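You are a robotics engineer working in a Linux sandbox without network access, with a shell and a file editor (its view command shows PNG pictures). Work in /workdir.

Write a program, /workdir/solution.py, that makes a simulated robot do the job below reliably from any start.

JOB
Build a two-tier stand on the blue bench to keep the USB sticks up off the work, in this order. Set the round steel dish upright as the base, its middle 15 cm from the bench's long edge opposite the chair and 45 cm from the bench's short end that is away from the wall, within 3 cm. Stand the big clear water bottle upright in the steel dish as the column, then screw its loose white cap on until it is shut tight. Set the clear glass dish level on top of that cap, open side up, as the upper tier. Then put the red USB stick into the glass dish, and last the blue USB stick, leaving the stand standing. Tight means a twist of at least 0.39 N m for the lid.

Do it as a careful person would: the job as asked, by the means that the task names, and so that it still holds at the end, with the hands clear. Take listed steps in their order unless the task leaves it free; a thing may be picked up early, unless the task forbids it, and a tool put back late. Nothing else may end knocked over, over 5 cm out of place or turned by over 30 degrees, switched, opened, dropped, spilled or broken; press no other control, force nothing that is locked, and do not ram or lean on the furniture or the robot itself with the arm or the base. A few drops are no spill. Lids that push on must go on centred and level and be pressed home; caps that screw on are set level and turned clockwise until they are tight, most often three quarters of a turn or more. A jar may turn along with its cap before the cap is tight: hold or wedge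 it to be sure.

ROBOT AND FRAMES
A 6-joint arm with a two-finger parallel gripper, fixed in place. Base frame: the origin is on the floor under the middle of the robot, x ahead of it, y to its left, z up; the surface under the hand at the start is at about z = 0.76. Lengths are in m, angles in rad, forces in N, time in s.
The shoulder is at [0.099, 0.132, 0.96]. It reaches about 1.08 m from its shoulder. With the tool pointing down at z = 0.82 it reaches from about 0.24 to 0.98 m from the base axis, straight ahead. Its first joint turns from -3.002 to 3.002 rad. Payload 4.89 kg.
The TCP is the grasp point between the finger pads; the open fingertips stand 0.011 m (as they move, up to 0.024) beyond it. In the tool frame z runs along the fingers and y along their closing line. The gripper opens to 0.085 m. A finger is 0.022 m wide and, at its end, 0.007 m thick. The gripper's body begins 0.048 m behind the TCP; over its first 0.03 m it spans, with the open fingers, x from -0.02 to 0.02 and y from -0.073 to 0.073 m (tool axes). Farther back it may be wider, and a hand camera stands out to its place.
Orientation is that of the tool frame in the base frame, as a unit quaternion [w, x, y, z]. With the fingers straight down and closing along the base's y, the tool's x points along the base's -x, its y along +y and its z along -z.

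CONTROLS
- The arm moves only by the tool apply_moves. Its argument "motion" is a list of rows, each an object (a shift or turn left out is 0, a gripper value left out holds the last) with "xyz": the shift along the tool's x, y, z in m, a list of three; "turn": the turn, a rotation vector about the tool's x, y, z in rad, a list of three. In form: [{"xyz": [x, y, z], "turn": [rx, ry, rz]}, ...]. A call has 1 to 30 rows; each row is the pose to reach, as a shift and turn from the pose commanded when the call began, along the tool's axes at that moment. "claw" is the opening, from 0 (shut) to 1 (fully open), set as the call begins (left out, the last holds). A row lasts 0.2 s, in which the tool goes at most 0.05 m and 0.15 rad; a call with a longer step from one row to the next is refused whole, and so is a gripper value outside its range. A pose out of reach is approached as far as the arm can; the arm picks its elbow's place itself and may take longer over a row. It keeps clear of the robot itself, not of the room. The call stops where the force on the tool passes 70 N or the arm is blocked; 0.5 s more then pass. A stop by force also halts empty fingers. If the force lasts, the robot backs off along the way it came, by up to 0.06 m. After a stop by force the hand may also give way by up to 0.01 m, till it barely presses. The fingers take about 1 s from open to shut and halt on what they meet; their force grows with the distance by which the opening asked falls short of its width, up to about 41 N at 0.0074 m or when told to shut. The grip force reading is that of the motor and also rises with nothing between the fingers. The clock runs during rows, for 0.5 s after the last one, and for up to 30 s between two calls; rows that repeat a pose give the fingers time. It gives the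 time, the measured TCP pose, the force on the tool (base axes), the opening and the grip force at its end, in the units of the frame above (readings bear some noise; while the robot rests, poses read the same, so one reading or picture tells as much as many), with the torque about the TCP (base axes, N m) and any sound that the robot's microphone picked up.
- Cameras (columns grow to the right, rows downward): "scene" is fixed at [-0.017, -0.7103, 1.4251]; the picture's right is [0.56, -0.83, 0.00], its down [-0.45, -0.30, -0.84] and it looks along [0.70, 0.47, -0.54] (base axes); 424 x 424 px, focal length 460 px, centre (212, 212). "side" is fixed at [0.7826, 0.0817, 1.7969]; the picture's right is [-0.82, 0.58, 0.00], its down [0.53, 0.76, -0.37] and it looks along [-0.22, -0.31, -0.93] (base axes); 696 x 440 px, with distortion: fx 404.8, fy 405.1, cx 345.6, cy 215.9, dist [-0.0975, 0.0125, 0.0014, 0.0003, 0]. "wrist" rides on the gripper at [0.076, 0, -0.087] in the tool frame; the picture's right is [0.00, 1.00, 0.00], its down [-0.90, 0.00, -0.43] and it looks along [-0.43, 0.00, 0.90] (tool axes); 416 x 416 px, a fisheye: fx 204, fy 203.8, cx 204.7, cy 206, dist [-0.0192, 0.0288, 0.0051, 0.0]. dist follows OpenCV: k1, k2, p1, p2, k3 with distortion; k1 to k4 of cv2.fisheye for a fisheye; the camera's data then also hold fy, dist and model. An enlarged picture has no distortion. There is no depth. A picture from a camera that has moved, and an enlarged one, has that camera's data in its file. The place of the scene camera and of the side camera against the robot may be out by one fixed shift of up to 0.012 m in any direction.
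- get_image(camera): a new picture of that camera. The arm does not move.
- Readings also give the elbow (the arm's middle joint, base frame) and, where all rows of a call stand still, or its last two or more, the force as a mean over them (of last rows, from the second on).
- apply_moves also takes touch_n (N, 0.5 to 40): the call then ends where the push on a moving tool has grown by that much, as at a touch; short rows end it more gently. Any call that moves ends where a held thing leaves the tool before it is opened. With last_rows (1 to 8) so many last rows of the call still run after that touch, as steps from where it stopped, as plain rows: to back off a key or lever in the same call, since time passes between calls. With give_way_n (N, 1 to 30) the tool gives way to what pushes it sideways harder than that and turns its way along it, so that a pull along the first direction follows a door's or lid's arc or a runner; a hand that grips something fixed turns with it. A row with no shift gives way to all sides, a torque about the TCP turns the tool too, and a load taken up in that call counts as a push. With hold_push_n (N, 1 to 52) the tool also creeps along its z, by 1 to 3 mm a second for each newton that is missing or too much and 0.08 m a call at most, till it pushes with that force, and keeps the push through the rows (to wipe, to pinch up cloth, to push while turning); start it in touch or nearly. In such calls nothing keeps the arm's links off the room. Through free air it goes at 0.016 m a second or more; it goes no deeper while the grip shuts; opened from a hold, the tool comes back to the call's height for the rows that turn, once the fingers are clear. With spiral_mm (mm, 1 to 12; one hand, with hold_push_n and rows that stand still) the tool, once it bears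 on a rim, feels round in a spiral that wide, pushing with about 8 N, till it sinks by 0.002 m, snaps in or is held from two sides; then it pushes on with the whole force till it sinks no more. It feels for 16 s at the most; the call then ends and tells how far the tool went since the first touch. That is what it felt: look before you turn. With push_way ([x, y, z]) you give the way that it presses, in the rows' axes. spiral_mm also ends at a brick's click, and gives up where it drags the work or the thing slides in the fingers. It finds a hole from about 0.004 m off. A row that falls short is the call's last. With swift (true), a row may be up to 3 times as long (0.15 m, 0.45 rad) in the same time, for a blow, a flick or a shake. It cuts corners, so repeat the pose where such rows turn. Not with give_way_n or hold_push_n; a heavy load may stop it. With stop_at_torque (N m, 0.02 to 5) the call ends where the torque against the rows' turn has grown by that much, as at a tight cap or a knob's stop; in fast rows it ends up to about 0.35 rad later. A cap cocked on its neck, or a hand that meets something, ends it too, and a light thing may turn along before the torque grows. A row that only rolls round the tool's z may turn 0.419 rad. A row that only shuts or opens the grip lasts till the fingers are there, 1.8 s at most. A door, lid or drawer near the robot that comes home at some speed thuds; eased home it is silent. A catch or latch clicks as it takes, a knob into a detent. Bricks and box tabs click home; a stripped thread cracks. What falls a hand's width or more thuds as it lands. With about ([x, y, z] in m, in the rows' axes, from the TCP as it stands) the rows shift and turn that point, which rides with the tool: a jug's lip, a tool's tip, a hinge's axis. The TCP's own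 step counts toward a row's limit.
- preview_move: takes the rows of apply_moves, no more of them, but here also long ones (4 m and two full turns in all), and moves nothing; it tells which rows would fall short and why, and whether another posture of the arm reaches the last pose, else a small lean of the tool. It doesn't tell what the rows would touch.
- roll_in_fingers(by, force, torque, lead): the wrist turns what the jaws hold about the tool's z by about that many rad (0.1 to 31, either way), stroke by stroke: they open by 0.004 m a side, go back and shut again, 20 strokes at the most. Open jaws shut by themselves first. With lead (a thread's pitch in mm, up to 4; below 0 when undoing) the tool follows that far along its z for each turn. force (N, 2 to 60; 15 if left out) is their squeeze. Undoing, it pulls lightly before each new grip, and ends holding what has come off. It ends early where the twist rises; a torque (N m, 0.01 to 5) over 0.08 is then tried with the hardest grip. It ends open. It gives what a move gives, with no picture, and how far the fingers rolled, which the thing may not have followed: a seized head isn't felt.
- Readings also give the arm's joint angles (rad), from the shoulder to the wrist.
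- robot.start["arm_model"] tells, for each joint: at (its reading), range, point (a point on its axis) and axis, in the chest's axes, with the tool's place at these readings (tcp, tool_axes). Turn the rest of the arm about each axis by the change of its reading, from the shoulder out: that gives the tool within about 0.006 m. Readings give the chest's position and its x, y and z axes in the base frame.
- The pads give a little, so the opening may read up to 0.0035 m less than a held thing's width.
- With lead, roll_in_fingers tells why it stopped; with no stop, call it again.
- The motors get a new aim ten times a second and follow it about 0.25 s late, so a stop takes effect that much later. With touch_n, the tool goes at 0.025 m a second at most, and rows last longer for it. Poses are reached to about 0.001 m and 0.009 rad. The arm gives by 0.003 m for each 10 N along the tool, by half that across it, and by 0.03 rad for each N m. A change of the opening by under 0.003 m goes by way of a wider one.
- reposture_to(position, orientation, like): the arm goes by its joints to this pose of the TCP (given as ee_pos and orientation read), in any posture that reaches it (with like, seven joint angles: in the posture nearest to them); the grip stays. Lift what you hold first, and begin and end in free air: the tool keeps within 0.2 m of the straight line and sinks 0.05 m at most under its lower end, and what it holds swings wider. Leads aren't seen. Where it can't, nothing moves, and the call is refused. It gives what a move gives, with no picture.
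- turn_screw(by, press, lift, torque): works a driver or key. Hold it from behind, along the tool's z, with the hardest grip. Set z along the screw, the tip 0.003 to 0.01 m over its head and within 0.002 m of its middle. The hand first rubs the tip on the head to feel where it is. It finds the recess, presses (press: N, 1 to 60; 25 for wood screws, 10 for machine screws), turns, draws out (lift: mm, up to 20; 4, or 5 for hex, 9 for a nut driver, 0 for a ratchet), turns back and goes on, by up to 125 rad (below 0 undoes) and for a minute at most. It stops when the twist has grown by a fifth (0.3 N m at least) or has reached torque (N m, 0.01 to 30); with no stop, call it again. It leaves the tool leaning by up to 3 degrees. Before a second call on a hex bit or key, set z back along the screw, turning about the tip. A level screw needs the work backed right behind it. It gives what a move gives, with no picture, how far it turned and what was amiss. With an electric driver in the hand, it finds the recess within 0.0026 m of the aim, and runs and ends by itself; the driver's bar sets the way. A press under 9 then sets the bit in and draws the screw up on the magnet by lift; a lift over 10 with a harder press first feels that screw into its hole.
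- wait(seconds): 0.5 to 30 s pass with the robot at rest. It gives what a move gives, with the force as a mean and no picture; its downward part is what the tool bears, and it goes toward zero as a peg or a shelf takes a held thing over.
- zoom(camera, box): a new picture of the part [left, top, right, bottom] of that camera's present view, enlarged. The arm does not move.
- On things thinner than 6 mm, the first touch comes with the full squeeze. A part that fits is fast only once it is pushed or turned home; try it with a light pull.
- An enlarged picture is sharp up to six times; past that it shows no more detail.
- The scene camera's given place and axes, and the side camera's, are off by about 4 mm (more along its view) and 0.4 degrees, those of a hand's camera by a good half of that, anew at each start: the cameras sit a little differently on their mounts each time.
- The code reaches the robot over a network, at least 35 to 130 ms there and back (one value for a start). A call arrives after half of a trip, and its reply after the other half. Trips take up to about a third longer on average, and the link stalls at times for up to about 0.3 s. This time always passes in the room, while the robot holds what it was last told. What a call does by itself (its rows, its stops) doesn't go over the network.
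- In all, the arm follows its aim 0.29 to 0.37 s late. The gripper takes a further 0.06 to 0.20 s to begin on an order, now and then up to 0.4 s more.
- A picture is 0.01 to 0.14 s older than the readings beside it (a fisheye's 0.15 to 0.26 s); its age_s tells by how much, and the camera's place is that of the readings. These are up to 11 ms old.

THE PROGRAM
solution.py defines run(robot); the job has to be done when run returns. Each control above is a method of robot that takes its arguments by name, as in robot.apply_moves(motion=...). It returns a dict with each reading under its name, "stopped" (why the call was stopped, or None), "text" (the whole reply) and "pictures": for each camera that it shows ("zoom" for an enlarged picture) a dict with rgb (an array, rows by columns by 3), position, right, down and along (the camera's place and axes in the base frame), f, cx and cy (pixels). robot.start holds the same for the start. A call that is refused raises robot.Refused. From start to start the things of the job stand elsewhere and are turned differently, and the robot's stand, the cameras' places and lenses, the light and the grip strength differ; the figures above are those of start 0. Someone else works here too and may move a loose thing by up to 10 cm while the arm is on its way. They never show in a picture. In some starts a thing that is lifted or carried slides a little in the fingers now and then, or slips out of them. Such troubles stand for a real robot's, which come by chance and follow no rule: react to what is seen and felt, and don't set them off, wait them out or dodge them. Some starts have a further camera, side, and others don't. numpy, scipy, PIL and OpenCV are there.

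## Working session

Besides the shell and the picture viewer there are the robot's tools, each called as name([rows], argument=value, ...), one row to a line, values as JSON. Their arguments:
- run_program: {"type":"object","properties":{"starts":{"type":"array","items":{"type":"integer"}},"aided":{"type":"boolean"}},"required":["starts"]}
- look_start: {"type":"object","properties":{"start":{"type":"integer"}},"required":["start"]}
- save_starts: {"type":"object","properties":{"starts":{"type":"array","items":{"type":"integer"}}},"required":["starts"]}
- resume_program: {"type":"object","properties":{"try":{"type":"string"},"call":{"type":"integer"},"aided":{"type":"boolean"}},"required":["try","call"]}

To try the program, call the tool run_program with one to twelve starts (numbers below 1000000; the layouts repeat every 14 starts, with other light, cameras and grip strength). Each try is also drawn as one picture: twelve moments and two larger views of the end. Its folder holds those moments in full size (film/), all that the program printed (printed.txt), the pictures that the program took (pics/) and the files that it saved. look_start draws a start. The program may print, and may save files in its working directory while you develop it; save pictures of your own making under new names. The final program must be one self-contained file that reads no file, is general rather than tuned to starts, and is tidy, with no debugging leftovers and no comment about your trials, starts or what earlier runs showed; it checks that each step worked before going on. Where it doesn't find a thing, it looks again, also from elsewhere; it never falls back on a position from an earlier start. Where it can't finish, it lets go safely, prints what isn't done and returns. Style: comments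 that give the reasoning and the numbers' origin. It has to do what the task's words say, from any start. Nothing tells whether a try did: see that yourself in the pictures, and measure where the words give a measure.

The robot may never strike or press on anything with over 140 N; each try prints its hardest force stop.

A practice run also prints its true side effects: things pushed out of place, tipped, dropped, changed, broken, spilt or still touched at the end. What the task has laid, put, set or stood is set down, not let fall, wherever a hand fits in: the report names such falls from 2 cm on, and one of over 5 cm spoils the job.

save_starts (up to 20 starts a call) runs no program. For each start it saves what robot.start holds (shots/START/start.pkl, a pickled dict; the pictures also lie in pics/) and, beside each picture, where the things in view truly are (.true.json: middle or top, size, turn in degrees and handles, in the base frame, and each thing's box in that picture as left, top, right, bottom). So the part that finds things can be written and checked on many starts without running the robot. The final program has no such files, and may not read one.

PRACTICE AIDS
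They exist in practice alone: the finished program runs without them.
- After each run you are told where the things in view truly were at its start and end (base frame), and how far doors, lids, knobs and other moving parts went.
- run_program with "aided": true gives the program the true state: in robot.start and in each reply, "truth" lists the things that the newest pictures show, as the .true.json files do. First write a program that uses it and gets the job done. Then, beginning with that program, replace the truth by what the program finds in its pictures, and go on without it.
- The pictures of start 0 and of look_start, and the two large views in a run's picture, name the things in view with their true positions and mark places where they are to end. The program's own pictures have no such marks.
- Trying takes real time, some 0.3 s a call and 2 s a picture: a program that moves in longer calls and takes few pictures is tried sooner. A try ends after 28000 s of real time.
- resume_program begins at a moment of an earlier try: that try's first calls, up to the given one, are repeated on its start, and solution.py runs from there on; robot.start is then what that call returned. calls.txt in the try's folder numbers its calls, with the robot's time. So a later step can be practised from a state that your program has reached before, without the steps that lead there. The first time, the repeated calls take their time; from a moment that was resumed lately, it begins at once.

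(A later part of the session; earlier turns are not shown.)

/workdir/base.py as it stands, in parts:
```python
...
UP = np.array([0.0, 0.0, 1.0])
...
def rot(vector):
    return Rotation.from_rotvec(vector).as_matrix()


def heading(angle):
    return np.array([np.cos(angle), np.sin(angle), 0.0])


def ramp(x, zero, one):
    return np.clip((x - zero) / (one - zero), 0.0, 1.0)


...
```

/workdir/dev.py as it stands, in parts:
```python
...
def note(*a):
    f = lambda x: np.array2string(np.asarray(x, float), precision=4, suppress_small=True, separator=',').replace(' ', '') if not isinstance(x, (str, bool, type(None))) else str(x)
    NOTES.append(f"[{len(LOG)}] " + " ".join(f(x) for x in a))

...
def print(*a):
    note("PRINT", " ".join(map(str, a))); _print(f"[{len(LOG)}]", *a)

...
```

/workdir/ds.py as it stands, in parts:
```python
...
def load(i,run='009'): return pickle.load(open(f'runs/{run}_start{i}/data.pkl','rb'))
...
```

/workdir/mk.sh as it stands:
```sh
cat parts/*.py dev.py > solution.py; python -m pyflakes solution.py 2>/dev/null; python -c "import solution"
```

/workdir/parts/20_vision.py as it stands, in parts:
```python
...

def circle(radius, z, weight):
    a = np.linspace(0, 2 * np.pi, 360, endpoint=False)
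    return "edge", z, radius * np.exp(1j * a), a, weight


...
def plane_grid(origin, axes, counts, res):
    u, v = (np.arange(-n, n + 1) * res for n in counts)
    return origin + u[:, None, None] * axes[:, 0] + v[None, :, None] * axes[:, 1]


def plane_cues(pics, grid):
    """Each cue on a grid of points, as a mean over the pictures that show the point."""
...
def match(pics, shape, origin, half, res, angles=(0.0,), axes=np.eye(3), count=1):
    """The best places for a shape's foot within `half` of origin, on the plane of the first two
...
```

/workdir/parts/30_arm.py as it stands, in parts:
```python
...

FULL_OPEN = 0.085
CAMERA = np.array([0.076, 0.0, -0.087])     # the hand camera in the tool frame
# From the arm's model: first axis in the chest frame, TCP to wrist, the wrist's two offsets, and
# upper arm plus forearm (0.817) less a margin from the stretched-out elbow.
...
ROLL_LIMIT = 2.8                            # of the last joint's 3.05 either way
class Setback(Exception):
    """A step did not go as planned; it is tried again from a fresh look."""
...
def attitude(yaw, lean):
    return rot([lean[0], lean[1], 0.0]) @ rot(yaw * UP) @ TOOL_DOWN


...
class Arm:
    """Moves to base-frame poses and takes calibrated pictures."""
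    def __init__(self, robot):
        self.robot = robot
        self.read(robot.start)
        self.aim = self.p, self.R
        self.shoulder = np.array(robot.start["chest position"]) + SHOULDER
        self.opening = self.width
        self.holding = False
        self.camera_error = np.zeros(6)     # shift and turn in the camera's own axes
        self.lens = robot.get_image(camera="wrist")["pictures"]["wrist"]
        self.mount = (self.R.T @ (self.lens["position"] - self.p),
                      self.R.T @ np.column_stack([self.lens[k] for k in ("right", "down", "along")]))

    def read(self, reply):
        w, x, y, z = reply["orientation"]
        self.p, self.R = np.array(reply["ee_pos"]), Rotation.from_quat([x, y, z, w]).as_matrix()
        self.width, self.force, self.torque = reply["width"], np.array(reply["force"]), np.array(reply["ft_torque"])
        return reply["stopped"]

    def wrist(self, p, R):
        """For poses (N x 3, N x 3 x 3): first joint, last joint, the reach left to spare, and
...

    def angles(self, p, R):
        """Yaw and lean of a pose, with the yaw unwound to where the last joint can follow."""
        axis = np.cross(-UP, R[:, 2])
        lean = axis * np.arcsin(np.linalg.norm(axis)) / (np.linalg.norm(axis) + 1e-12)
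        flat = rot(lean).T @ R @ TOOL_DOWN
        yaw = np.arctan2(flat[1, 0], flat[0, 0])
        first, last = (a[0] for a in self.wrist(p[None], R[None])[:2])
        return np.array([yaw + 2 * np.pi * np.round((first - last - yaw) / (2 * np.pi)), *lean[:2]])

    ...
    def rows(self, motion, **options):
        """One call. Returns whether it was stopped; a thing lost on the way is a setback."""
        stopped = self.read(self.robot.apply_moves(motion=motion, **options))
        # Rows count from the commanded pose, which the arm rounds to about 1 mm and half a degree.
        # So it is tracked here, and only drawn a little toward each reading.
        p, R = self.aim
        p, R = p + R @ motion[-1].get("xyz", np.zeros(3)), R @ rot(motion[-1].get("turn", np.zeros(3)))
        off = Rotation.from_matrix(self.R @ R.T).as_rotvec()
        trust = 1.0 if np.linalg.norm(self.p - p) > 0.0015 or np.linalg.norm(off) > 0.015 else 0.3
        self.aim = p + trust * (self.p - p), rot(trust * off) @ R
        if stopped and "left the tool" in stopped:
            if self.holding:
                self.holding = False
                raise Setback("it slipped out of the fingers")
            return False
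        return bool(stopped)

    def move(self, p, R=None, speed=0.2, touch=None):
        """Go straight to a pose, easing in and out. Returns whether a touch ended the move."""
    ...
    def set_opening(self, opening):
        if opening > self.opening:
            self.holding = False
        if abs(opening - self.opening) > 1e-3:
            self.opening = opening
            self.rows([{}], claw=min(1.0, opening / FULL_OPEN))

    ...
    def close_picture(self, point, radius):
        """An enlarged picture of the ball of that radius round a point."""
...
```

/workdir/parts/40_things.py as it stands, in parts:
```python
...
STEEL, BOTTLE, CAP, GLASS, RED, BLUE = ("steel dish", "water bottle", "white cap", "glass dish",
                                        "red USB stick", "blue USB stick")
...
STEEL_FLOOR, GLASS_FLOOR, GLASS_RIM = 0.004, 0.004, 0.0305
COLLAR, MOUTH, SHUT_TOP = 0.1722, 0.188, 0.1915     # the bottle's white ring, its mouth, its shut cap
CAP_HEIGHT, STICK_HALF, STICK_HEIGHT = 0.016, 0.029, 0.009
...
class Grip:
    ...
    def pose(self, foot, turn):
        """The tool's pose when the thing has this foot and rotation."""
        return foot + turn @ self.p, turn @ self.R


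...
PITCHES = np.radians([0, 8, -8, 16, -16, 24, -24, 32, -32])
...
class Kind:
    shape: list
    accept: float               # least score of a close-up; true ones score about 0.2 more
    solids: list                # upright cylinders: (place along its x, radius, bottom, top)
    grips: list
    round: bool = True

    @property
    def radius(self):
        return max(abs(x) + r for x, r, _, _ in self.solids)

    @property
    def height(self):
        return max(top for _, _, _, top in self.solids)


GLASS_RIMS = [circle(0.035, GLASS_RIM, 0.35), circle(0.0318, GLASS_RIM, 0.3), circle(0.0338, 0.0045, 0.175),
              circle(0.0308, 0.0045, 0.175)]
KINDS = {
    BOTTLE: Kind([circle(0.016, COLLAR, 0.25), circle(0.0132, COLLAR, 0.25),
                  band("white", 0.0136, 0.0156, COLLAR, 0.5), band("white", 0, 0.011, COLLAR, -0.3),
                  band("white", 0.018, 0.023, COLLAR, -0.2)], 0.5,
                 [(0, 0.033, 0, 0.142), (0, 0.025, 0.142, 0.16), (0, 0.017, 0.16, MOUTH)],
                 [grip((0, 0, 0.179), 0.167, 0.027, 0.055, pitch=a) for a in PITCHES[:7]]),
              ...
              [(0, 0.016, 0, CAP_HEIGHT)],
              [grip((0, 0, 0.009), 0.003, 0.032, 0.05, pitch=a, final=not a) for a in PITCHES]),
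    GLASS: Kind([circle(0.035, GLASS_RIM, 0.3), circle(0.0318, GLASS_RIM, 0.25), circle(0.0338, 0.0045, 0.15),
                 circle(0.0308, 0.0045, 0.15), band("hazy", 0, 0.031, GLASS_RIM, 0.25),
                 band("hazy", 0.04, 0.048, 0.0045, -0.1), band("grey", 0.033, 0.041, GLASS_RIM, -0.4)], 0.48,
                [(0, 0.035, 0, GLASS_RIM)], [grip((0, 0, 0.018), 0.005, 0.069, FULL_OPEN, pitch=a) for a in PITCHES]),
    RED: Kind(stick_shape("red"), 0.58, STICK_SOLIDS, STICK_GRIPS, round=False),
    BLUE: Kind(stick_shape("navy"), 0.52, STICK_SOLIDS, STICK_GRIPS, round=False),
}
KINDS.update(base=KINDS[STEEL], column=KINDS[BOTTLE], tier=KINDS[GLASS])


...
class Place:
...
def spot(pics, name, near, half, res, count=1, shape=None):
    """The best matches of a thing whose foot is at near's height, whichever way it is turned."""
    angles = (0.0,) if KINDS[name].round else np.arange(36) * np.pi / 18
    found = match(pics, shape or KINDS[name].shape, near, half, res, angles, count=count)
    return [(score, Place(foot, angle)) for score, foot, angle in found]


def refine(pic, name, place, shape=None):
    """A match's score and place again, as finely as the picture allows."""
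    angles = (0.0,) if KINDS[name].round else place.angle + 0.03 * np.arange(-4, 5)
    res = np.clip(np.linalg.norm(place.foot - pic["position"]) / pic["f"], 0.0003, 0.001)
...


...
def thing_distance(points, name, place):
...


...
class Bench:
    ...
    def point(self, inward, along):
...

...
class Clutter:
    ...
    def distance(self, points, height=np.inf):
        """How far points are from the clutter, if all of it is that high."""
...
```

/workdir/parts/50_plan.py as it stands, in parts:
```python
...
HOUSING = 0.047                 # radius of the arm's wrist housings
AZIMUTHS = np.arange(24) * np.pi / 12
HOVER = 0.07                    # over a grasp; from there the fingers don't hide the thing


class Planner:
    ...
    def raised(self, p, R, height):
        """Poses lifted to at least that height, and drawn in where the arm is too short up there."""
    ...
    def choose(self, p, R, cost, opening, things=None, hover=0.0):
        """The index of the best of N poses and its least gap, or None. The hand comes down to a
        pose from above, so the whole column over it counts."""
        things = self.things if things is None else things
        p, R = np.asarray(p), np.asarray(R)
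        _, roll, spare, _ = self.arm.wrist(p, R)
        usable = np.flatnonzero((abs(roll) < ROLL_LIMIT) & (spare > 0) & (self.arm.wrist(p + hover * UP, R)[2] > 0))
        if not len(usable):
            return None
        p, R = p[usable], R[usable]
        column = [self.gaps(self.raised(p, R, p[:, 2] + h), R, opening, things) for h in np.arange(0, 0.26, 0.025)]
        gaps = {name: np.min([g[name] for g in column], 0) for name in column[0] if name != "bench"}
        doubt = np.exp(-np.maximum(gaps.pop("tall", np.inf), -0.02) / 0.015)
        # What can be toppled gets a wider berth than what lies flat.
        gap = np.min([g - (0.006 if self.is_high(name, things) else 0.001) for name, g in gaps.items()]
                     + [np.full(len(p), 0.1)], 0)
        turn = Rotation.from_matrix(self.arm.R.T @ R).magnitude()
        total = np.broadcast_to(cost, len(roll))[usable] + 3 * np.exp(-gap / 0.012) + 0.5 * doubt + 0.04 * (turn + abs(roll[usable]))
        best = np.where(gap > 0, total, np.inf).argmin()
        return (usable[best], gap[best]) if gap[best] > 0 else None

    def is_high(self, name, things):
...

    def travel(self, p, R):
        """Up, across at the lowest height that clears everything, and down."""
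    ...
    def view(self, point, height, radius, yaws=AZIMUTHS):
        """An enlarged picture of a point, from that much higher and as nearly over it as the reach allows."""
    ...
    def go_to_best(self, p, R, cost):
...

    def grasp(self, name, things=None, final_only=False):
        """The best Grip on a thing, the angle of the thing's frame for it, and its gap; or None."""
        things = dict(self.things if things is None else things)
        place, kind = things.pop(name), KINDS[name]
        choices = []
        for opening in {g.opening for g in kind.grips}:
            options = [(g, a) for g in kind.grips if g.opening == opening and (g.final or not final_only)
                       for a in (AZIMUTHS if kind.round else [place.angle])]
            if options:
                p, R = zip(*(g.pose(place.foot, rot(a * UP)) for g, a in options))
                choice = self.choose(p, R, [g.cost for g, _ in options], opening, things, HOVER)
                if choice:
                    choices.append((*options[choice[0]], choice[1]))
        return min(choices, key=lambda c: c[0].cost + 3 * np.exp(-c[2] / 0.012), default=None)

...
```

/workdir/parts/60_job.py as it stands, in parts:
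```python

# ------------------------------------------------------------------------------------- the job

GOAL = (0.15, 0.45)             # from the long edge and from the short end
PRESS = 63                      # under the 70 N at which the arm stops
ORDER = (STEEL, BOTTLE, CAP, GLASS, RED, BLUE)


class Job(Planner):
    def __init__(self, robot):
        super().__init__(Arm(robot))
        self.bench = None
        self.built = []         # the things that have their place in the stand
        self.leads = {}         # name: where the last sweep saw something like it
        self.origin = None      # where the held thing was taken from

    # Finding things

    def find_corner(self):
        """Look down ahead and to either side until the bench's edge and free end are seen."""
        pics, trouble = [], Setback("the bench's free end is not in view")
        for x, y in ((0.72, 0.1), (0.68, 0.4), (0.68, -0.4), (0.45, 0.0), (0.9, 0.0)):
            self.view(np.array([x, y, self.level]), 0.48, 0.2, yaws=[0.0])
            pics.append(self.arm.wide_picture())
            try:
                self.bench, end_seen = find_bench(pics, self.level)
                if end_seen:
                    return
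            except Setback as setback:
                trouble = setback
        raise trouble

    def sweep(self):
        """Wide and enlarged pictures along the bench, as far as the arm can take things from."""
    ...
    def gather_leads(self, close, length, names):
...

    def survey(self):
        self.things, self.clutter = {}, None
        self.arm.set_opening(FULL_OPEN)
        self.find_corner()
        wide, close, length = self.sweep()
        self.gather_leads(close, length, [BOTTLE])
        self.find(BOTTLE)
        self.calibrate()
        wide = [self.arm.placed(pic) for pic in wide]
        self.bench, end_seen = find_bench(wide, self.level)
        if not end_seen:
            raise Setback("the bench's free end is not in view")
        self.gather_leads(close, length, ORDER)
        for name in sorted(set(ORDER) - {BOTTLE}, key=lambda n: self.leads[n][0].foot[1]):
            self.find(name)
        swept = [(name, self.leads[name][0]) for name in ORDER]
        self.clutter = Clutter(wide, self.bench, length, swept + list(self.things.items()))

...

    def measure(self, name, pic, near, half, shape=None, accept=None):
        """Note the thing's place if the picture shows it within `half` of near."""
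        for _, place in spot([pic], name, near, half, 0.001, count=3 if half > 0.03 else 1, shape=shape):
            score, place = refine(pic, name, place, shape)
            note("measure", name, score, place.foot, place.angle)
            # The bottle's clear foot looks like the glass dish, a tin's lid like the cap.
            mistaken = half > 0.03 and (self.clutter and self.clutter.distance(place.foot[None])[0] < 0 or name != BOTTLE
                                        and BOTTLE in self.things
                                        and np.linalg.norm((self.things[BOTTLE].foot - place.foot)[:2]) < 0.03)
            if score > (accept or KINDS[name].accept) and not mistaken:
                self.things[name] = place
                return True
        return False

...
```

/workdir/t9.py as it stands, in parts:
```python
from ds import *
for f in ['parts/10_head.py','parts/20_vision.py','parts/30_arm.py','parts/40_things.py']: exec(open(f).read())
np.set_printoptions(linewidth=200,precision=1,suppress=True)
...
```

```bash
cd /workdir && cp -r parts parts_v1 && python - <<'EOF'
import re
def sub(path, old, new):
    s=open(path).read(); assert s.count(old)==1, (path, old[:60], s.count(old)); open(path,'w').write(s.replace(old,new))

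sub('parts/20_vision.py','''def circle(radius, z, weight):
    a = np.linspace(0, 2 * np.pi, 360, endpoint=False)
''','''def circle(radius, z, weight, half_arc=np.pi):
    a = np.linspace(-half_arc, half_arc, 360, endpoint=False)
''')

sub('parts/30_arm.py','''        self.holding = False
        self.camera_error''','''        self.held_width = None              # set while the fingers hold something
        self.camera_error''')
sub('parts/30_arm.py','''        if stopped and "left the tool" in stopped:
            if self.holding:
                self.holding = False
                raise Setback("it slipped out of the fingers")
            return False
        return bool(stopped)
''','''        lost = "left the tool" in (stopped or "")
        if self.held_width and (lost or self.width < self.held_width - 0.003):
            self.held_width = None
            raise Setback("it slipped out of the fingers")
        return bool(stopped) and not lost
''')
sub('parts/30_arm.py','''            self.holding = False
        if abs(opening''','''            self.held_width = None
        if abs(opening''')
sub('parts/30_arm.py','''FULL_OPEN = 0.085
''','''FULL_OPEN = 0.085
PALM = 0.048                                # behind the TCP
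''')

sub('parts/40_things.py','''    round: bool = True
''','''    round: bool = True
    in_stand: list = None       # other shapes, for where the bench is not the background
    in_hand: list = None
''')
sub('parts/40_things.py','''for a in PITCHES]),
    GLASS''','''for a in PITCHES],
              in_hand=[circle(0.016, CAP_HEIGHT, 1.0, half_arc=1.9)]),     # its far edge is the sharp one
    GLASS''')
sub('parts/40_things.py','''FULL_OPEN, pitch=a) for a in PITCHES]),
''','''FULL_OPEN, pitch=a) for a in PITCHES],
                in_stand=GLASS_RIMS, in_hand=GLASS_RIMS),
''')
sub('parts/40_things.py','''KINDS.update(base=KINDS[STEEL], column=KINDS[BOTTLE], tier=KINDS[GLASS])
''','')

s=open('parts/50_plan.py').read()
s=s[:s.index('    def grasp(')]+'''    def grasp(self, name):
        """The best Grip on a thing and the angle of the thing's frame for it."""
        others = dict(self.things)
        place, kind = others.pop(name), KINDS[name]
        choices = []
        for opening in {g.opening for g in kind.grips}:
            options = [(g, a) for g in kind.grips if g.opening == opening
                       for a in (AZIMUTHS if kind.round else [place.angle])]
            p, R = zip(*(g.pose(place.foot, rot(a * UP)) for g, a in options))
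            choice = self.choose(p, R, [g.cost for g, _ in options], opening, others, HOVER)
            if choice:
                choices.append((choice[1], options[choice[0]]))
        if not choices:
            raise Setback(f"there is no room to take the {name}")
        note("grasp", name, [c[0] for c in choices], [c[1][0].cost for c in choices])
        return min(choices, key=lambda c: c[0])[1]

    def placing(self, feet, turns, things):
        """The best pose of the tool that brings the load to one of these places and rotations."""
        name, held = self.load
        feet = np.broadcast_to(feet, (len(turns), 3))
        p, R = zip(*(held.pose(foot, turn) for foot, turn in zip(feet, turns)))
        choice = self.choose(p, R, 0.0, held.opening, things, 0.04)
        if choice is None:
            raise Setback(f"there is no room to set the {name} down")
        return p[choice[0]], R[choice[0]]

    def free_place(self, name, near, stand):
        """The nearest spot on the bench with room for a hand all round it, also once the stand is up."""
        inward, along = np.meshgrid(np.arange(0.06, 0.3, 0.01), np.arange(0.06, 1.3, 0.01))
        points = self.clutter.bench.point(inward.reshape(-1, 1), along.reshape(-1, 1))
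        room = np.minimum(self.clutter.distance(points) - 0.015,
                          np.linalg.norm(points - stand, axis=1) - KINDS[STEEL].radius - 0.06)
        for other, place in self.things.items():
            if place.foot[2] < self.level + 0.1:
                berth = 0.07 if self.is_high(other, self.things) else 0.0
                room = np.minimum(room, thing_distance(points + 0.005 * UP, other, place) - berth)
        too_far = np.maximum(np.linalg.norm((points - self.arm.shoulder)[:, :2], axis=1) - 0.82, 0)
        lack = np.maximum(KINDS[name].radius + 0.04 - room, 0)
        return points[(np.linalg.norm(points - near, axis=1) + 30 * (lack + too_far)).argmin()]
'''
s=s.replace('''"""The index of the best of N poses and its least gap, or None.''','''"""The index of the best of N poses and its whole cost, or None.''')
s=s.replace('''        total = np.broadcast_to(cost, len(roll))[usable] + 3 * np.exp(-gap / 0.012) + 0.5 * doubt + 0.04 * (turn + abs(roll[usable]))
        best = np.where(gap > 0, total, np.inf).argmin()
        return (usable[best], gap[best]) if gap[best] > 0 else None''','''        total = (np.broadcast_to(cost, len(roll))[usable] + 3 * np.exp(-np.maximum(gap, 0) / 0.012) + 0.5 * doubt
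                 + 0.04 * (turn + abs(roll[usable])))
        best = np.where(gap > 0, total, np.inf).argmin()
        return (usable[best], total[best]) if gap[best] > 0 else None''')
s=s.replace('''AZIMUTHS = np.arange(24) * np.pi / 12
''','''AZIMUTHS = np.arange(24) * np.pi / 12
UPRIGHT = [rot(a * UP) for a in AZIMUTHS]
''')
open('parts/50_plan.py','w').write(s)

s=open('parts/60_job.py').read()
a=s.index('    def find_corner'); b=s.index('    def measure(')
survey=s[a:b]
new='''

# ------------------------------------------------------------------------------------- the job

GOAL = (0.15, 0.45)             # from the long edge and from the short end
TIGHT = 0.39                    # N m
PRESS = 65                      # as near as the noise allows to the 70 N at which the arm stops
ORDER = (STEEL, BOTTLE, CAP, GLASS, RED, BLUE)
# What each thing rests on, how high over that one's foot, and how far off its middle it may be.
SEATS = {BOTTLE: (STEEL, STEEL_FLOOR, 0.007), CAP: (BOTTLE, SHUT_TOP - CAP_HEIGHT, 0.008),
         GLASS: (CAP, CAP_HEIGHT, 0.004)}


class Job(Planner):
    def __init__(self, robot):
        super().__init__(Arm(robot))
        self.home = self.arm.aim
        self.bench = None
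        self.goal = None        # the stand's place on the bench
        self.leads = {}         # name: where the last sweep saw something like it
        self.origin = None      # where the held thing was taken from

    # Finding things

'''+survey.replace('''        self.gather_leads(close, length, ORDER)
''','''        self.goal = self.bench.point(*GOAL)
        self.gather_leads(close, length, ORDER)
''')+'''    def measure(self, name, pic, near, half, in_stand=False):
        """Note the thing's place if the picture shows it within `half` of near."""
        kind = KINDS[name]
        # In the stand the background spoils the scores: true ones are over 0.5, false ones under 0.35.
        shape, accept = (kind.in_stand, 0.42) if in_stand else (None, kind.accept)
        searching = half > 0.03
        for _, place in spot([pic], name, near, half, 0.001, count=3 if searching else 1, shape=shape):
            score, place = refine(pic, name, place, shape)
            note("measure", name, score, place.foot, place.angle)
            if score > accept and not (searching and self.is_lookalike(name, place)):
                self.things[name] = place
                return True
        return False

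    def is_lookalike(self, name, place):
        """A tin's lid looks like the cap, and the bottle's clear foot like the glass dish."""
        if self.clutter and self.clutter.distance(place.foot[None])[0] < 0:
            return True
        bottle = self.things.get(BOTTLE) if name != BOTTLE else None
        return bottle is not None and np.linalg.norm((bottle.foot - place.foot)[:2]) < 0.03

    def find(self, name):
        """Look for a loose thing where it was, then at each lead, then along the bench again."""
        if self.is_high(name, self.things) and name != BOTTLE and self.inspect(name, self.things[name].foot):
            return
        top, height = (COLLAR * UP, 0.22) if name == BOTTLE else (0.0, 0.33)
        last = [self.things[name]] if name in self.things else []
        for swept in (False, True):
            for place in ([] if swept else last) + self.leads.get(name, []):
                near = np.r_[place.foot[:2], self.level]
                if self.measure(name, self.view(near + top, height, 0.17), near, 0.125):
                    return
            if not swept:
                self.gather_leads(*self.sweep()[1:], [name])
        raise Setback(f"the {name} is nowhere to be seen")

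    def inspect(self, name, foot):
        """Measure a thing of the stand from above, with a second look from another side if need be.
        Returns the picture that shows it, or None."""
        top, yaws = foot + KINDS[name].height * UP, AZIMUTHS
        for _ in range(2):
            pic = self.view(top, max(0.17, self.level + 0.33 - top[2]), KINDS[name].radius + 0.035, yaws)
            if self.measure(name, pic, foot, 0.015, in_stand=True):
                return pic
            yaws = self.arm.angles(*self.arm.aim)[0] + np.array([-2.0, -1.2, 1.2, 2.0])
        return None

    def in_place(self, name):
        """Whether a fresh look shows the thing where it belongs in the stand."""
        if name in (RED, BLUE):
            pic = self.inspect(GLASS, self.things[GLASS].foot)
            if pic is None:
                return False
            # The dish's middle shows the white cap, unless a stick covers it.
            floor = self.things[GLASS].foot + GLASS_FLOOR * UP
            cues = plane_cues([pic], plane_grid(floor + STICK_HEIGHT * UP, np.eye(3), (12, 12), 0.001))
            note("share", cues["red"].mean(), cues["bench"].mean())
            if cues["red" if name == RED else "bench"].mean() < 0.1:
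                return False
            self.things[name] = spot([pic], name, floor + (name == BLUE) * STICK_HEIGHT * UP, 0.008, 0.001)[0][1]
            return True
        if name == STEEL:
            seat, slack = self.goal, 0.012
        else:
            support, height, slack = SEATS[name]
            seat = self.things[support].foot + height * UP
        before = self.things[name]
        pic = self.inspect(name, seat)
        if pic and name == CAP and spot([pic], BOTTLE, seat - height * UP, 0.015, 0.0005)[0][0] > 0.42:
            self.things[CAP] = before       # that was the open bottle's ring, which the cap would hide
            return False
        return pic is not None and np.linalg.norm(self.things[name].foot - seat) < slack

    def loose_things(self, name):
        """The things that come after this one, and so still lie about."""
        return {n: self.things[n] for n in ORDER[ORDER.index(name) + 1:]}

    # Taking and setting down

    def take(self, name):
        """Pick a thing up. Returns whether the grip will do for its place in the stand."""
        arm, kind = self.arm, KINDS[name]
        self.find(name)
        held, angle = self.grasp(name)
        planned = self.things[name]
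        p, R = held.pose(planned.foot, rot(angle * UP))
        arm.set_opening(held.opening)
        self.travel(p + HOVER * UP, R)
        # A last look, since someone may have moved it while the hand was on its way.
        pic = arm.close_picture(planned.foot + kind.height * UP, kind.radius + 0.025)
        seen = self.measure(name, pic, planned.foot, 0.006, in_stand=planned.foot[2] > self.level + 0.002)
        place = self.things[name]
        if not seen or np.linalg.norm(place.foot - planned.foot) > 0.005 or np.cos(place.angle - planned.angle) < 0.98:
            raise Setback(f"the {name} is no longer where it was")
        p, R = held.pose(place.foot, rot((angle + place.angle - planned.angle) * UP))
        arm.move(p + 0.045 * UP, R)
        if arm.move(p, R, 0.025, touch=4) and arm.p[2] > p[2] + 0.003:
            raise Setback(f"a finger landed on the {name}")
        held = replace(held, p=held.p + (arm.p - p)[2] * UP)
        arm.set_opening(0.0)
        note("shut", name, arm.width)
        if arm.width < 0.0012 or abs(arm.width - held.width) > 0.005:
            arm.set_opening(held.opening)
            raise Setback(f"the fingers missed the {name}")
        self.origin, self.load, arm.held_width = self.things.pop(name), (name, held), arm.width
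        arm.move(arm.p + 0.015 * UP, R, 0.05)
        return held.final

    def take_for_stand(self, name):
        """Where only an awkward grip is free, the thing is first moved into the open with it."""
        if not self.take(name):
            raise Setback(f"the {name} has to be moved into the open first")

    def look_in_hand(self):
        """Measure how far the held thing sits from the middle of the pads; it may have slid."""
        arm, (name, held) = self.arm, self.load
        turn = arm.R @ held.R.T
        foot, kind = arm.p - turn @ held.p, KINDS[name]
        pic = arm.close_picture(foot + kind.height * turn[:, 2], kind.radius + 0.015)
        score, seen, _ = match([pic], kind.in_hand or kind.shape, foot, (0.008, 0.001), 0.0003, axes=turn)[0]
        note("in hand", name, score, turn.T @ (seen - foot) * 1e3, arm.width)
        if score > 0.25:
            self.load = name, replace(held, p=held.p - turn.T @ (seen - foot) * [1, 0, 0])

    def look_past_load(self, support, height, unwind=0.0):
        """Hold the load beside its support, with its foot at that height, and measure both.
        `unwind` favours poses that leave the wrist room to turn clockwise."""
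        arm, (name, held) = self.arm, self.load
        foot = self.things[support].foot
        p, R = map(np.array, zip(*(held.pose(np.r_[foot[:2], height], turn) for turn in UPRIGHT)))
        aside = R[:, :, 0] * [1, 1, 0]
        p -= (KINDS[name].radius + KINDS[support].radius + 0.015) * aside / np.linalg.norm(aside, axis=1)[:, None]
        self.go_to_best(p, R, unwind * arm.wrist(p, R)[1])
        pic = arm.close_picture(foot + KINDS[support].height * UP, KINDS[support].radius + 0.02)
        if not self.measure(support, pic, foot, 0.008, in_stand=support != STEEL):
            raise Setback(f"the {support} is no longer where it was")
        self.look_in_hand()
        return self.things[support].foot

    def lower(self, p, R, slack=0.008):
        """Down until something touches, slowly from `slack` over the expected height. Returns how
        far over that height it was."""
        arm = self.arm
        if not (arm.move(p + slack * UP, R, 0.025, touch=4) or arm.move(p - 0.012 * UP, R, 0.005, touch=2.5)):
            raise Setback("there was nothing to rest on")
        note("touch", (arm.p - p) * 1e3, arm.force, arm.torque)
        return arm.p[2] - p[2]

    def rise(self, by=0.05):
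        arm = self.arm
        arm.move(self.raised(arm.p[None], arm.R[None], arm.p[2] + by)[0], speed=0.06)

    def let_go(self, height, opening=None):
        """Open, note the thing as standing at that height under where it was held, and rise clear."""
        arm, (name, held) = self.arm, self.load
        turn = arm.R @ held.R.T
        self.things[name] = Place(np.r_[(arm.p - turn @ held.p)[:2], height], np.arctan2(turn[1, 0], turn[0, 0]))
        self.load = None
        arm.set_opening(opening or held.opening)
        self.rise()

    def set_on_bench(self, foot):
        p, R = self.placing(foot, UPRIGHT, self.things)
        self.travel(p + 0.025 * UP, R)
        self.lower(p, R)
        self.let_go(self.level)

    def set_aside(self):
        self.set_on_bench(self.free_place(self.load[0], self.origin.foot, self.goal))

    def bear(self, push, turn=0.0):
        """One step toward that downward push, turning clockwise, and giving way to side forces.
        Measured: the arm springs by 1 mm for 2.2 N along the tool and for about 9 N across it."""
        force = self.arm.R.T @ self.arm.force
        shift = np.r_[force[:2] / 9000, np.clip((push + force[2]) / 2200, -0.015, 0.008)]
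        self.arm.rows([{"xyz": (k * shift).tolist(), "turn": [0, 0, k * turn]} for k in (0.25, 0.5, 0.75, 1.0)])

    def ease_off(self):
        for _ in range(8):
            if self.arm.force[2] > 2.5:
                self.bear(0.0)

    # The steps

    def set_base(self):
        """What lies on the stand's place, or so near that the finished stand would be in the hand's
        way, is moved aside first. The bottle is taken before the stand is high, so it may stay nearer."""
        for name in ORDER[1:]:
            room = KINDS[name].radius + (0.055 if name == BOTTLE else 0.085)
            if np.linalg.norm(self.things[name].foot - self.goal) < room:
                self.take(name)
                self.set_aside()
        self.take(STEEL)
        self.set_on_bench(self.goal)

    def stand_bottle(self):
        self.take_for_stand(BOTTLE)
        floor = self.look_past_load(STEEL, self.level + 0.04) + STEEL_FLOOR * UP
        p, R = self.placing(floor, UPRIGHT, self.loose_things(BOTTLE))
        self.travel(p + 0.03 * UP, R)
        if self.lower(p, R) > 0.007:                        # the dish's rim is 13 mm over its floor
            raise Setback("the bottle came down on the dish's rim")
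        self.let_go(floor[2])

    def seat_cap(self, mouth):
        """Lower the held cap over the neck. It fits to 0.8 mm, which is about what the arm can hit,
        so after a miss the likeliest place that is still untried comes next."""
        arm = self.arm
        turn = attitude(arm.angles(*arm.aim)[0], (0, 0)) @ self.load[1].R.T
        offsets = plane_grid(np.zeros(3), np.eye(3), (12, 12), 0.0003).reshape(-1, 3)
        misses = []
        for _ in range(20):
            held = self.load[1]
            p, R = held.pose(mouth, turn)
            belief = (1 + (np.linalg.norm(offsets, axis=1) / 0.001) ** 2) ** -2
            for miss in misses:
                belief *= ramp(np.linalg.norm((p + offsets - miss)[:, :2], axis=1), 0.0, 0.0013) ** 2
            p = p + offsets[belief.argmax()]
            if not misses:
                arm.move(np.r_[p[:2], arm.p[2]], R, 0.06)
            arm.move(p + 0.006 * UP, R, 0.025)
            depth = MOUTH - SHUT_TOP + CAP_HEIGHT - 0.003   # to the thread's start, 3 mm over shut
            high = self.lower(p - depth * UP, R, slack=depth + 0.006) - depth
            if high < -depth / 2:
                note("seated after", len(misses))
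                return
            # It stands on the mouth. That tells how deep it sits in the fingers, which the picture
            # could not: the cap is somewhere along the camera's line of sight.
            sight = held.p + held.R @ CAMERA - CAP_HEIGHT * UP
            self.load = CAP, replace(held, p=held.p + high * sight / sight[2])
            misses.append(arm.p)
        raise Setback("the cap would not go onto the neck")

    def screw_on_cap(self):
        arm = self.arm
        self.take_for_stand(CAP)
        foot = self.look_past_load(BOTTLE, self.things[BOTTLE].foot[2] + MOUTH + 0.02, unwind=0.3)
        self.seat_cap(foot + MOUTH * UP)
        held = self.load[1]
        about = (held.R.T @ -held.p * [1, 1, 0]).tolist()
        start = arm.roll()
        # The push keeps the bottle from turning along up to about 0.15 N m.
        strokes = [{"turn": [0, 0, a]} for a in np.linspace(0, ROLL_LIMIT + 0.15 - start, 30)]
        stopped = arm.rows(strokes, hold_push_n=20, stop_at_torque=0.13, about=about)
        turned = arm.roll() - start
        note("screwed", stopped, turned, arm.p, arm.force, arm.torque)
        self.ease_off()
        if stopped and turned < np.pi:                      # the thread takes three quarters of a turn
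            arm.rows([{"turn": [0, 0, -a]} for a in np.linspace(0, turned, 30)], hold_push_n=2, about=about)
            self.rise(0.03)
            raise Setback("the cap jammed on its thread")
        self.let_go(foot[2] + SHUT_TOP - CAP_HEIGHT)

    def tighten_cap(self):
        """One hand can't also hold the bottle, and the pads slide under a hard push. So the open
        hand's palm presses cap and bottle onto the dish, which holds the bottle up to about
        0.47 N m, and turns until the wrist has felt enough twist."""
        arm = self.arm
        R = np.array([attitude(a, (0, 0)) for a in AZIMUTHS])
        p = np.tile(self.things[CAP].foot + (CAP_HEIGHT - PALM) * UP, (len(R), 1))
        arm.set_opening(FULL_OPEN)
        self.go_to_best(p + 0.08 * UP, R, abs(arm.wrist(p, R)[1] + 1.5))
        if not -0.002 < self.lower(p[0], arm.aim[1]) < 0.005:
            self.rise(0.08)
            raise Setback("the cap is not down on its thread")
        twists, twist = [0.0] * 3, 0.0
        while twist < TIGHT + 0.05 and arm.roll() < ROLL_LIMIT and len(twists) < 40:
            self.bear(PRESS, 0.15 if arm.force[2] > PRESS - 8 else 0.0)
            twists.append(arm.torque[2])
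            twist = max(twist, np.mean(twists[-4:]))        # one reading is good to about 0.03 N m
            note("twist", arm.p, arm.force, arm.torque)
        self.ease_off()
        self.rise(0.08)
        if twist < TIGHT + 0.02:
            raise Setback("the cap is not tight yet")

    def set_tier(self):
        self.take_for_stand(GLASS)
        top = self.look_past_load(CAP, self.things[CAP].foot[2] + CAP_HEIGHT + 0.025) + CAP_HEIGHT * UP
        p, R = self.placing(top, UPRIGHT, self.loose_things(GLASS))
        self.travel(p + 0.02 * UP, R)
        self.lower(p, R)
        self.let_go(top[2])

    def put_in_stick(self, name):
        """A stick is only 4 mm shorter than the dish is wide, so it goes in with one end dipped, to
        just over the floor and 5 mm short of the wall. The blue one goes across the red one."""
        arm = self.arm
        self.take_for_stand(name)
        floor = self.look_past_load(GLASS, self.things[GLASS].foot[2] + GLASS_RIM + 0.025) + GLASS_FLOOR * UP
        if name == RED:
            angles, gap = AZIMUTHS, 0.002
        else:
            angles, gap = self.things[RED].angle + np.add.outer([np.pi / 2, -np.pi / 2], [0, 0.2, -0.2]).ravel(), 0.004
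        turns = [rot(a * UP) @ rot([0, 0.44, 0]) for a in angles]
        feet = [floor + gap * UP + 0.0258 * heading(a) - turn @ [STICK_HALF, 0, 0.002] for a, turn in zip(angles, turns)]
        p, R = self.placing(feet, turns, self.loose_things(name))
        self.travel(p + 0.04 * UP, R)
        arm.move(p, R, 0.02, touch=2)
        note("stick", (arm.p - p) * 1e3, arm.force)
        if arm.p[2] > p[2] + 0.008:
            raise Setback(f"the {name} caught on the rim")
        self.let_go(floor[2], opening=0.025)                # any wider, and the fingers would push the dish

    # Keeping track

    def free_hand(self):
        """Set down what is held, or let go of what slipped, and rise clear. Returns what slipped."""
        name = self.load[0] if self.load else None
        if self.arm.held_width:
            self.set_aside()
            return None
        if name:
            self.let_go(self.level)
        else:
            self.rise()
        return name

    def work(self, steps):
        """Do the steps in their order, each confirmed by a look. After a setback, go on from the
        last step whose result still stands. Returns the steps that are left."""
        done, setbacks = 0, [0] * len(steps)
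        troubled = False
        while done < len(steps) and setbacks[done] < 6:
            what, action, name = steps[done]
            try:
                slipped = self.free_hand() if troubled else None
                if troubled:
                    troubled = False
                    if slipped and self.landed_in_place(slipped, name):
                        done += 1
                        continue
                    if steps[done - 1][2] and done and not self.in_place(steps[done - 1][2]):
                        done -= 1
                        raise Setback(f"the {steps[done][2]} is no longer in its place")
                note("STEP", what)
                action()
                if name and not self.in_place(name):
                    raise Setback(f"the {name} is not in its place")
                done += 1
            except (Setback, self.arm.robot.Refused) as setback:
                print(f"{what}: {setback}")
                setbacks[done] += 1
                troubled = True
        return steps[done:]

    def landed_in_place(self, slipped, name):
        near = np.linalg.norm((self.things[slipped].foot - self.goal)[:2]) < 0.05
        if slipped == name and near and self.in_place(name):
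            return True
        self.find(slipped)
        return False

    def withdraw(self):
        """Leave the hand empty, open and back where it started."""
        arm = self.arm
        for last_resort in (False, True):
            try:
                if last_resort and arm.held_width:
                    self.lower(np.r_[arm.p[:2], self.level + self.load[1].p[2]], arm.aim[1])
                    self.let_go(self.level)
                self.free_hand()
                self.travel(*self.home)
                return
            except (Setback, arm.robot.Refused) as setback:
                print(f"withdraw: {setback}")


def run(robot):
    job = Job(robot)
    left = job.work([("find the things", job.survey, None),
                     ("set the steel dish as the base", job.set_base, STEEL),
                     ("stand the bottle in it", job.stand_bottle, BOTTLE),
                     ("screw the cap on", job.screw_on_cap, CAP),
                     ("tighten the cap", job.tighten_cap, CAP),
                     ("set the glass dish on the cap", job.set_tier, GLASS),
                     ("put the red stick in", lambda: job.put_in_stick(RED), RED),
                     ("put the blue stick in", lambda: job.put_in_stick(BLUE), BLUE)])
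    job.withdraw()
    print("Not done: " + "; ".join(what for what, _, _ in left) if left else "The stand is built.")
'''
open('parts/60_job.py','w').write(new)
sub('parts/30_arm.py','''    def angles(self, p, R):''','''    def roll(self):
        return self.wrist(self.p[None], self.R[None])[1][0]

    def angles(self, p, R):''')
EOF
sh mk.sh
```

```text
(no output)
```

run_program(starts=[7,8,9,10,11,12,13], aided=true)

```text
start 7: the program ran to its end; ended at 389 s after 278 calls; force stops 0; side effects: none; picture: runs/018_start7/film.png
truly, at the start (base frame, m): steel parts dish middle [0.642, -0.335, 0.768], turned 1.0 degrees; bare bench strip top [0.74, -0.6, 0.76], turned 90.0 degrees; distilled water bottle middle [0.711, 0.013, 0.854], turned 8.0 degrees; glass dish middle [0.71, -0.458, 0.775], turned -92.0 degrees; lid middle [0.72, 0.17, 0.768], turned 90.0 degrees; usb stick middle [0.636, 0.039, 0.764], turned -72.0 degrees; usb stick middle [0.748, -0.199, 0.764], turned -129.0 degrees
truly, at the end (base frame, m): steel parts dish middle [0.758, -0.099, 0.768], turned 18.0 degrees; bare bench strip top [0.74, -0.6, 0.76], turned 90.0 degrees; distilled water bottle middle [0.759, -0.1, 0.858], turned -8.0 degrees; glass dish middle [0.71, -0.458, 0.775], turned -92.0 degrees; lid middle [0.648, -0.025, 0.768], turned 105.0 degrees; usb stick middle [0.636, 0.039, 0.764], turned -72.0 degrees; usb stick middle [0.749, -0.277, 0.764], turned -120.0 degrees
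truly, parts that move: soldering station dial turns from 0 (shut) to 240 (open) degrees: 0 at the start, 0 to 0 on the way, 0 at the end; battery test button slides from 0 (shut) to 2 (open) mm: -0 at the start, -0 to -0 on the way, -0 at the end; soldering station power switch turns from -12 (shut) to 12 (open) degrees: -12 at the start, -12 to -12 on the way, -12 at the end; straight tweezers leg turns from 0 (shut) to 2 (open) degrees: -0 at the start, -0 to -0 on the way, -0 at the end
[164] screw the cap on: it slipped out of the fingers
[226] screw the cap on: the white cap is nowhere to be seen
[239] screw the cap on: the white cap is no longer where it was
[250] screw the cap on: the white cap is no longer where it was
[264] screw the cap on: the white cap is no longer where it was
[274] screw the cap on: the white cap is no longer where it was
[278] Not done: screw the cap on; tighten the cap; set the glass dish on the cap; put the red stick in; put the blue stick in

start 8: the program ran to its end; ended at 481 s after 302 calls; force stops 0; side effects: none; picture: runs/018_start8/film.png
truly, at the start (base frame, m): steel parts dish middle [0.792, -0.121, 0.768], turned -123.0 degrees; bare bench strip top [0.74, -0.6, 0.76], turned 90.0 degrees; distilled water bottle middle [0.824, 0.012, 0.854], turned 72.0 degrees; glass dish middle [0.688, -0.343, 0.775], turned 16.0 degrees; lid middle [0.72, 0.17, 0.768], turned 90.0 degrees; usb stick middle [0.69, 0.24, 0.764], turned 104.0 degrees; usb stick middle [0.849, -0.409, 0.764], turned -61.0 degrees; soldering station plug middle [0.925, 0.11, 0.794], turned 90.0 degrees; charging pad plug middle [0.925, 0.25, 0.794], turned 90.0 degrees
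truly, at the end (base frame, m): steel parts dish middle [0.76, -0.102, 0.768], turned -131.0 degrees; bare bench strip top [0.74, -0.6, 0.76], turned 90.0 degrees; distilled water bottle middle [0.763, -0.104, 0.858], turned 7.0 degrees; glass dish middle [0.765, -0.106, 0.97], turned 17.0 degrees; lid middle [0.763, -0.104, 0.947], turned -21.0 degrees; usb stick middle [0.764, -0.106, 0.964], turned 150.0 degrees; usb stick middle [0.765, -0.106, 0.973], turned -110.0 degrees; soldering station plug middle [0.925, 0.11, 0.794], turned 90.0 degrees; charging pad plug middle [0.925, 0.25, 0.794], turned 90.0 degrees
truly, parts that move: soldering station dial turns from 0 (shut) to 240 (open) degrees: 0 at the start, 0 to 0 on the way, 0 at the end; battery test button slides from 0 (shut) to 2 (open) mm: -0 at the start, -0 to -0 on the way, -0 at the end; soldering station power switch turns from -12 (shut) to 12 (open) degrees: -12 at the start, -12 to -12 on the way, -12 at the end
[98] set the steel dish as the base: it slipped out of the fingers
[302] The stand is built.

start 9: the program ran to its end; ended at 589 s after 391 calls; force stops 0; side effects: none; picture: runs/018_start9/film.png
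truly, at the start (base frame, m): steel parts dish middle [0.669, -0.365, 0.768], turned 6.0 degrees; bare bench strip top [0.74, -0.6, 0.76], turned 90.0 degrees; distilled water bottle middle [0.738, 0.011, 0.854], turned -123.0 degrees; glass dish middle [0.814, -0.645, 0.775], turned 175.0 degrees; lid middle [0.72, 0.17, 0.768], turned 90.0 degrees; usb stick middle [0.648, -0.1, 0.764], turned -72.0 degrees; usb stick middle [0.688, -0.127, 0.764], turned 92.0 degrees
truly, at the end (base frame, m): steel parts dish middle [0.76, -0.099, 0.768], turned 150.0 degrees; bare bench strip top [0.74, -0.6, 0.76], turned 90.0 degrees; distilled water bottle middle [0.757, -0.101, 0.858], turned 157.0 degrees; glass dish middle [0.758, -0.101, 0.97], turned 176.0 degrees; lid middle [0.757, -0.101, 0.947], turned -82.0 degrees; usb stick middle [0.758, -0.102, 0.964], turned -30.0 degrees; usb stick middle [0.757, -0.1, 0.973], turned 49.0 degrees
truly, parts that move: soldering station dial turns from 0 (shut) to 240 (open) degrees: 0 at the start, 0 to 0 on the way, 0 at the end; battery test button slides from 0 (shut) to 2 (open) mm: -0 at the start, -0 to -0 on the way, -0 at the end; soldering station power switch turns from -12 (shut) to 12 (open) degrees: -12 at the start, -12 to -12 on the way, -12 at the end; straight tweezers leg turns from 0 (shut) to 2 (open) degrees: -0 at the start, -0 to -0 on the way, -0 at the end
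[148] set the steel dish as the base: it slipped out of the fingers
[169] set the steel dish as the base: it slipped out of the fingers
[391] The stand is built.

start 10: the program ran to its end; ended at 668 s after 512 calls; force stops 0; side effects: screw dish tipped; picture: runs/018_start10/film.png
truly, at the start (base frame, m): steel parts dish middle [0.607, -0.27, 0.768], turned -117.0 degrees; bare bench strip top [0.69, -0.6, 0.76], turned 90.0 degrees; distilled water bottle middle [0.784, 0.223, 0.854], turned 46.0 degrees; glass dish middle [0.697, -0.54, 0.775], turned 48.0 degrees; lid middle [0.67, 0.17, 0.768], turned 90.0 degrees; usb stick middle [0.715, 0.133, 0.764], turned -91.0 degrees; usb stick middle [0.755, -0.357, 0.764], turned 144.0 degrees
truly, at the end (base frame, m): steel parts dish middle [0.736, 0.183, 0.796], turned -63.0 degrees; bare bench strip top [0.69, -0.6, 0.76], turned 90.0 degrees; distilled water bottle middle [0.739, 0.236, 0.854], turned 62.0 degrees; glass dish middle [0.697, -0.54, 0.775], turned 48.0 degrees; lid middle [0.67, 0.17, 0.768], turned 90.0 degrees; usb stick middle [0.694, 0.234, 0.764], turned -63.0 degrees; usb stick middle [0.755, -0.357, 0.764], turned 144.0 degrees
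truly, parts that move: soldering station dial turns from 0 (shut) to 240 (open) degrees: 0 at the start, 0 to 0 on the way, 0 at the end; battery test button slides from 0 (shut) to 2 (open) mm: -0 at the start, -0 to -0 on the way, -0 at the end; straight tweezers leg turns from 0 (shut) to 2 (open) degrees: -0 at the start, -0 to -0 on the way, -0 at the end; soldering station power switch turns from -12 (shut) to 12 (open) degrees: -12 at the start, -12 to -12 on the way, -12 at the end
[147] stand the bottle in it: the bottle came down on the dish's rim
[165] stand the bottle in it: the steel dish is no longer in its place
[232] set the steel dish as the base: the steel dish is nowhere to be seen
[298] set the steel dish as the base: the steel dish is nowhere to be seen
[368] set the steel dish as the base: the steel dish is nowhere to be seen
[435] set the steel dish as the base: the steel dish is nowhere to be seen
[508] set the steel dish as the base: the steel dish is nowhere to be seen
[512] Not done: set the steel dish as the base; stand the bottle in it; screw the cap on; tighten the cap; set the glass dish on the cap; put the red stick in; put the blue stick in

start 11: the program ran to its end; ended at 468 s after 291 calls; force stops 0; side effects: none; picture: runs/018_start11/film.png
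truly, at the start (base frame, m): steel parts dish middle [0.751, -0.337, 0.768], turned 85.0 degrees; bare bench strip top [0.74, -0.65, 0.76], turned 90.0 degrees; distilled water bottle middle [0.823, 0.126, 0.854], turned 138.0 degrees; glass dish middle [0.85, -0.534, 0.775], turned 4.0 degrees; lid middle [0.72, 0.12, 0.768], turned 90.0 degrees; usb stick middle [0.66, 0.111, 0.764], turned -66.0 degrees; usb stick middle [0.734, -0.236, 0.764], turned -172.0 degrees
truly, at the end (base frame, m): steel parts dish middle [0.759, -0.147, 0.768], turned 81.0 degrees; bare bench strip top [0.74, -0.65, 0.76], turned 90.0 degrees; distilled water bottle middle [0.759, -0.15, 0.858], turned 50.0 degrees; glass dish middle [0.761, -0.149, 0.97], turned 4.0 degrees; lid middle [0.759, -0.15, 0.947], turned -108.0 degrees; usb stick middle [0.761, -0.148, 0.964], turned -29.0 degrees; usb stick middle [0.761, -0.15, 0.973], turned -131.0 degrees
truly, parts that move: soldering station dial turns from 0 (shut) to 240 (open) degrees: 0 at the start, 0 to 0 on the way, 0 at the end; battery test button slides from 0 (shut) to 2 (open) mm: -0 at the start, -0 to -0 on the way, -0 at the end; soldering station power switch turns from -12 (shut) to 12 (open) degrees: -12 at the start, -12 to -12 on the way, -12 at the end; straight tweezers leg turns from 0 (shut) to 2 (open) degrees: -0 at the start, -0 to -0 on the way, -0 at the end
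[291] The stand is built.

start 12: the program ran to its end; ended at 467 s after 302 calls; force stops 0; side effects: none; picture: runs/018_start12/film.png
truly, at the start (base frame, m): steel parts dish middle [0.725, -0.171, 0.768], turned 121.0 degrees; bare bench strip top [0.74, -0.55, 0.76], turned 90.0 degrees; distilled water bottle middle [0.792, 0.152, 0.854], turned -119.0 degrees; glass dish middle [0.8, -0.589, 0.775], turned -34.0 degrees; lid middle [0.72, 0.22, 0.768], turned 90.0 degrees; usb stick middle [0.63, -0.037, 0.764], turned -68.0 degrees; usb stick middle [0.849, -0.189, 0.764], turned 146.0 degrees
truly, at the end (base frame, m): steel parts dish middle [0.759, -0.044, 0.768], turned 131.0 degrees; bare bench strip top [0.74, -0.55, 0.76], turned 90.0 degrees; distilled water bottle middle [0.762, -0.044, 0.858], turned -178.0 degrees; glass dish middle [0.765, -0.045, 0.97], turned -15.0 degrees; lid middle [0.762, -0.044, 0.947], turned -82.0 degrees; usb stick middle [0.765, -0.046, 0.964], turned -28.0 degrees; usb stick middle [0.765, -0.046, 0.973], turned -129.0 degrees
truly, parts that move: battery test button slides from 0 (shut) to 2 (open) mm: -0 at the start, -0 to -0 on the way, -0 at the end; soldering station dial turns from 0 (shut) to 240 (open) degrees: 0 at the start, 0 to 0 on the way, 0 at the end; soldering station power switch turns from -12 (shut) to 12 (open) degrees: -12 at the start, -12 to -12 on the way, -12 at the end; straight tweezers leg turns from 0 (shut) to 2 (open) degrees: -0 at the start, -0 to -0 on the way, -0 at the end
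[302] The stand is built.

start 13: the program ran to its end; ended at 465 s after 290 calls; force stops 0; side effects: none; picture: runs/018_start13/film.png
truly, at the start (base frame, m): steel parts dish middle [0.833, -0.332, 0.768], turned 97.0 degrees; bare bench strip top [0.74, -0.6, 0.76], turned 90.0 degrees; distilled water bottle middle [0.651, 0.225, 0.854], turned -1.0 degrees; glass dish middle [0.728, -0.557, 0.775], turned 169.0 degrees; lid middle [0.72, 0.17, 0.768], turned 90.0 degrees; usb stick middle [0.633, 0.017, 0.764], turned 68.0 degrees; usb stick middle [0.67, -0.12, 0.764], turned 158.0 degrees
truly, at the end (base frame, m): steel parts dish middle [0.757, -0.096, 0.768], turned 97.0 degrees; bare bench strip top [0.74, -0.6, 0.76], turned 90.0 degrees; distilled water bottle middle [0.759, -0.096, 0.858], turned -71.0 degrees; glass dish middle [0.759, -0.097, 0.97], turned 168.0 degrees; lid middle [0.759, -0.096, 0.947], turned -73.0 degrees; usb stick middle [0.76, -0.096, 0.964], turned 15.0 degrees; usb stick middle [0.758, -0.097, 0.973], turned 114.0 degrees
truly, parts that move: soldering station dial turns from 0 (shut) to 240 (open) degrees: 0 at the start, 0 to 0 on the way, 0 at the end; battery test button slides from 0 (shut) to 2 (open) mm: -0 at the start, -0 to -0 on the way, -0 at the end; soldering station power switch turns from -12 (shut) to 12 (open) degrees: -12 at the start, -12 to -12 on the way, -12 at the end; straight tweezers leg turns from 0 (shut) to 2 (open) degrees: -0 at the start, -0 to -0 on the way, -0 at the end
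[290] The stand is built.
```

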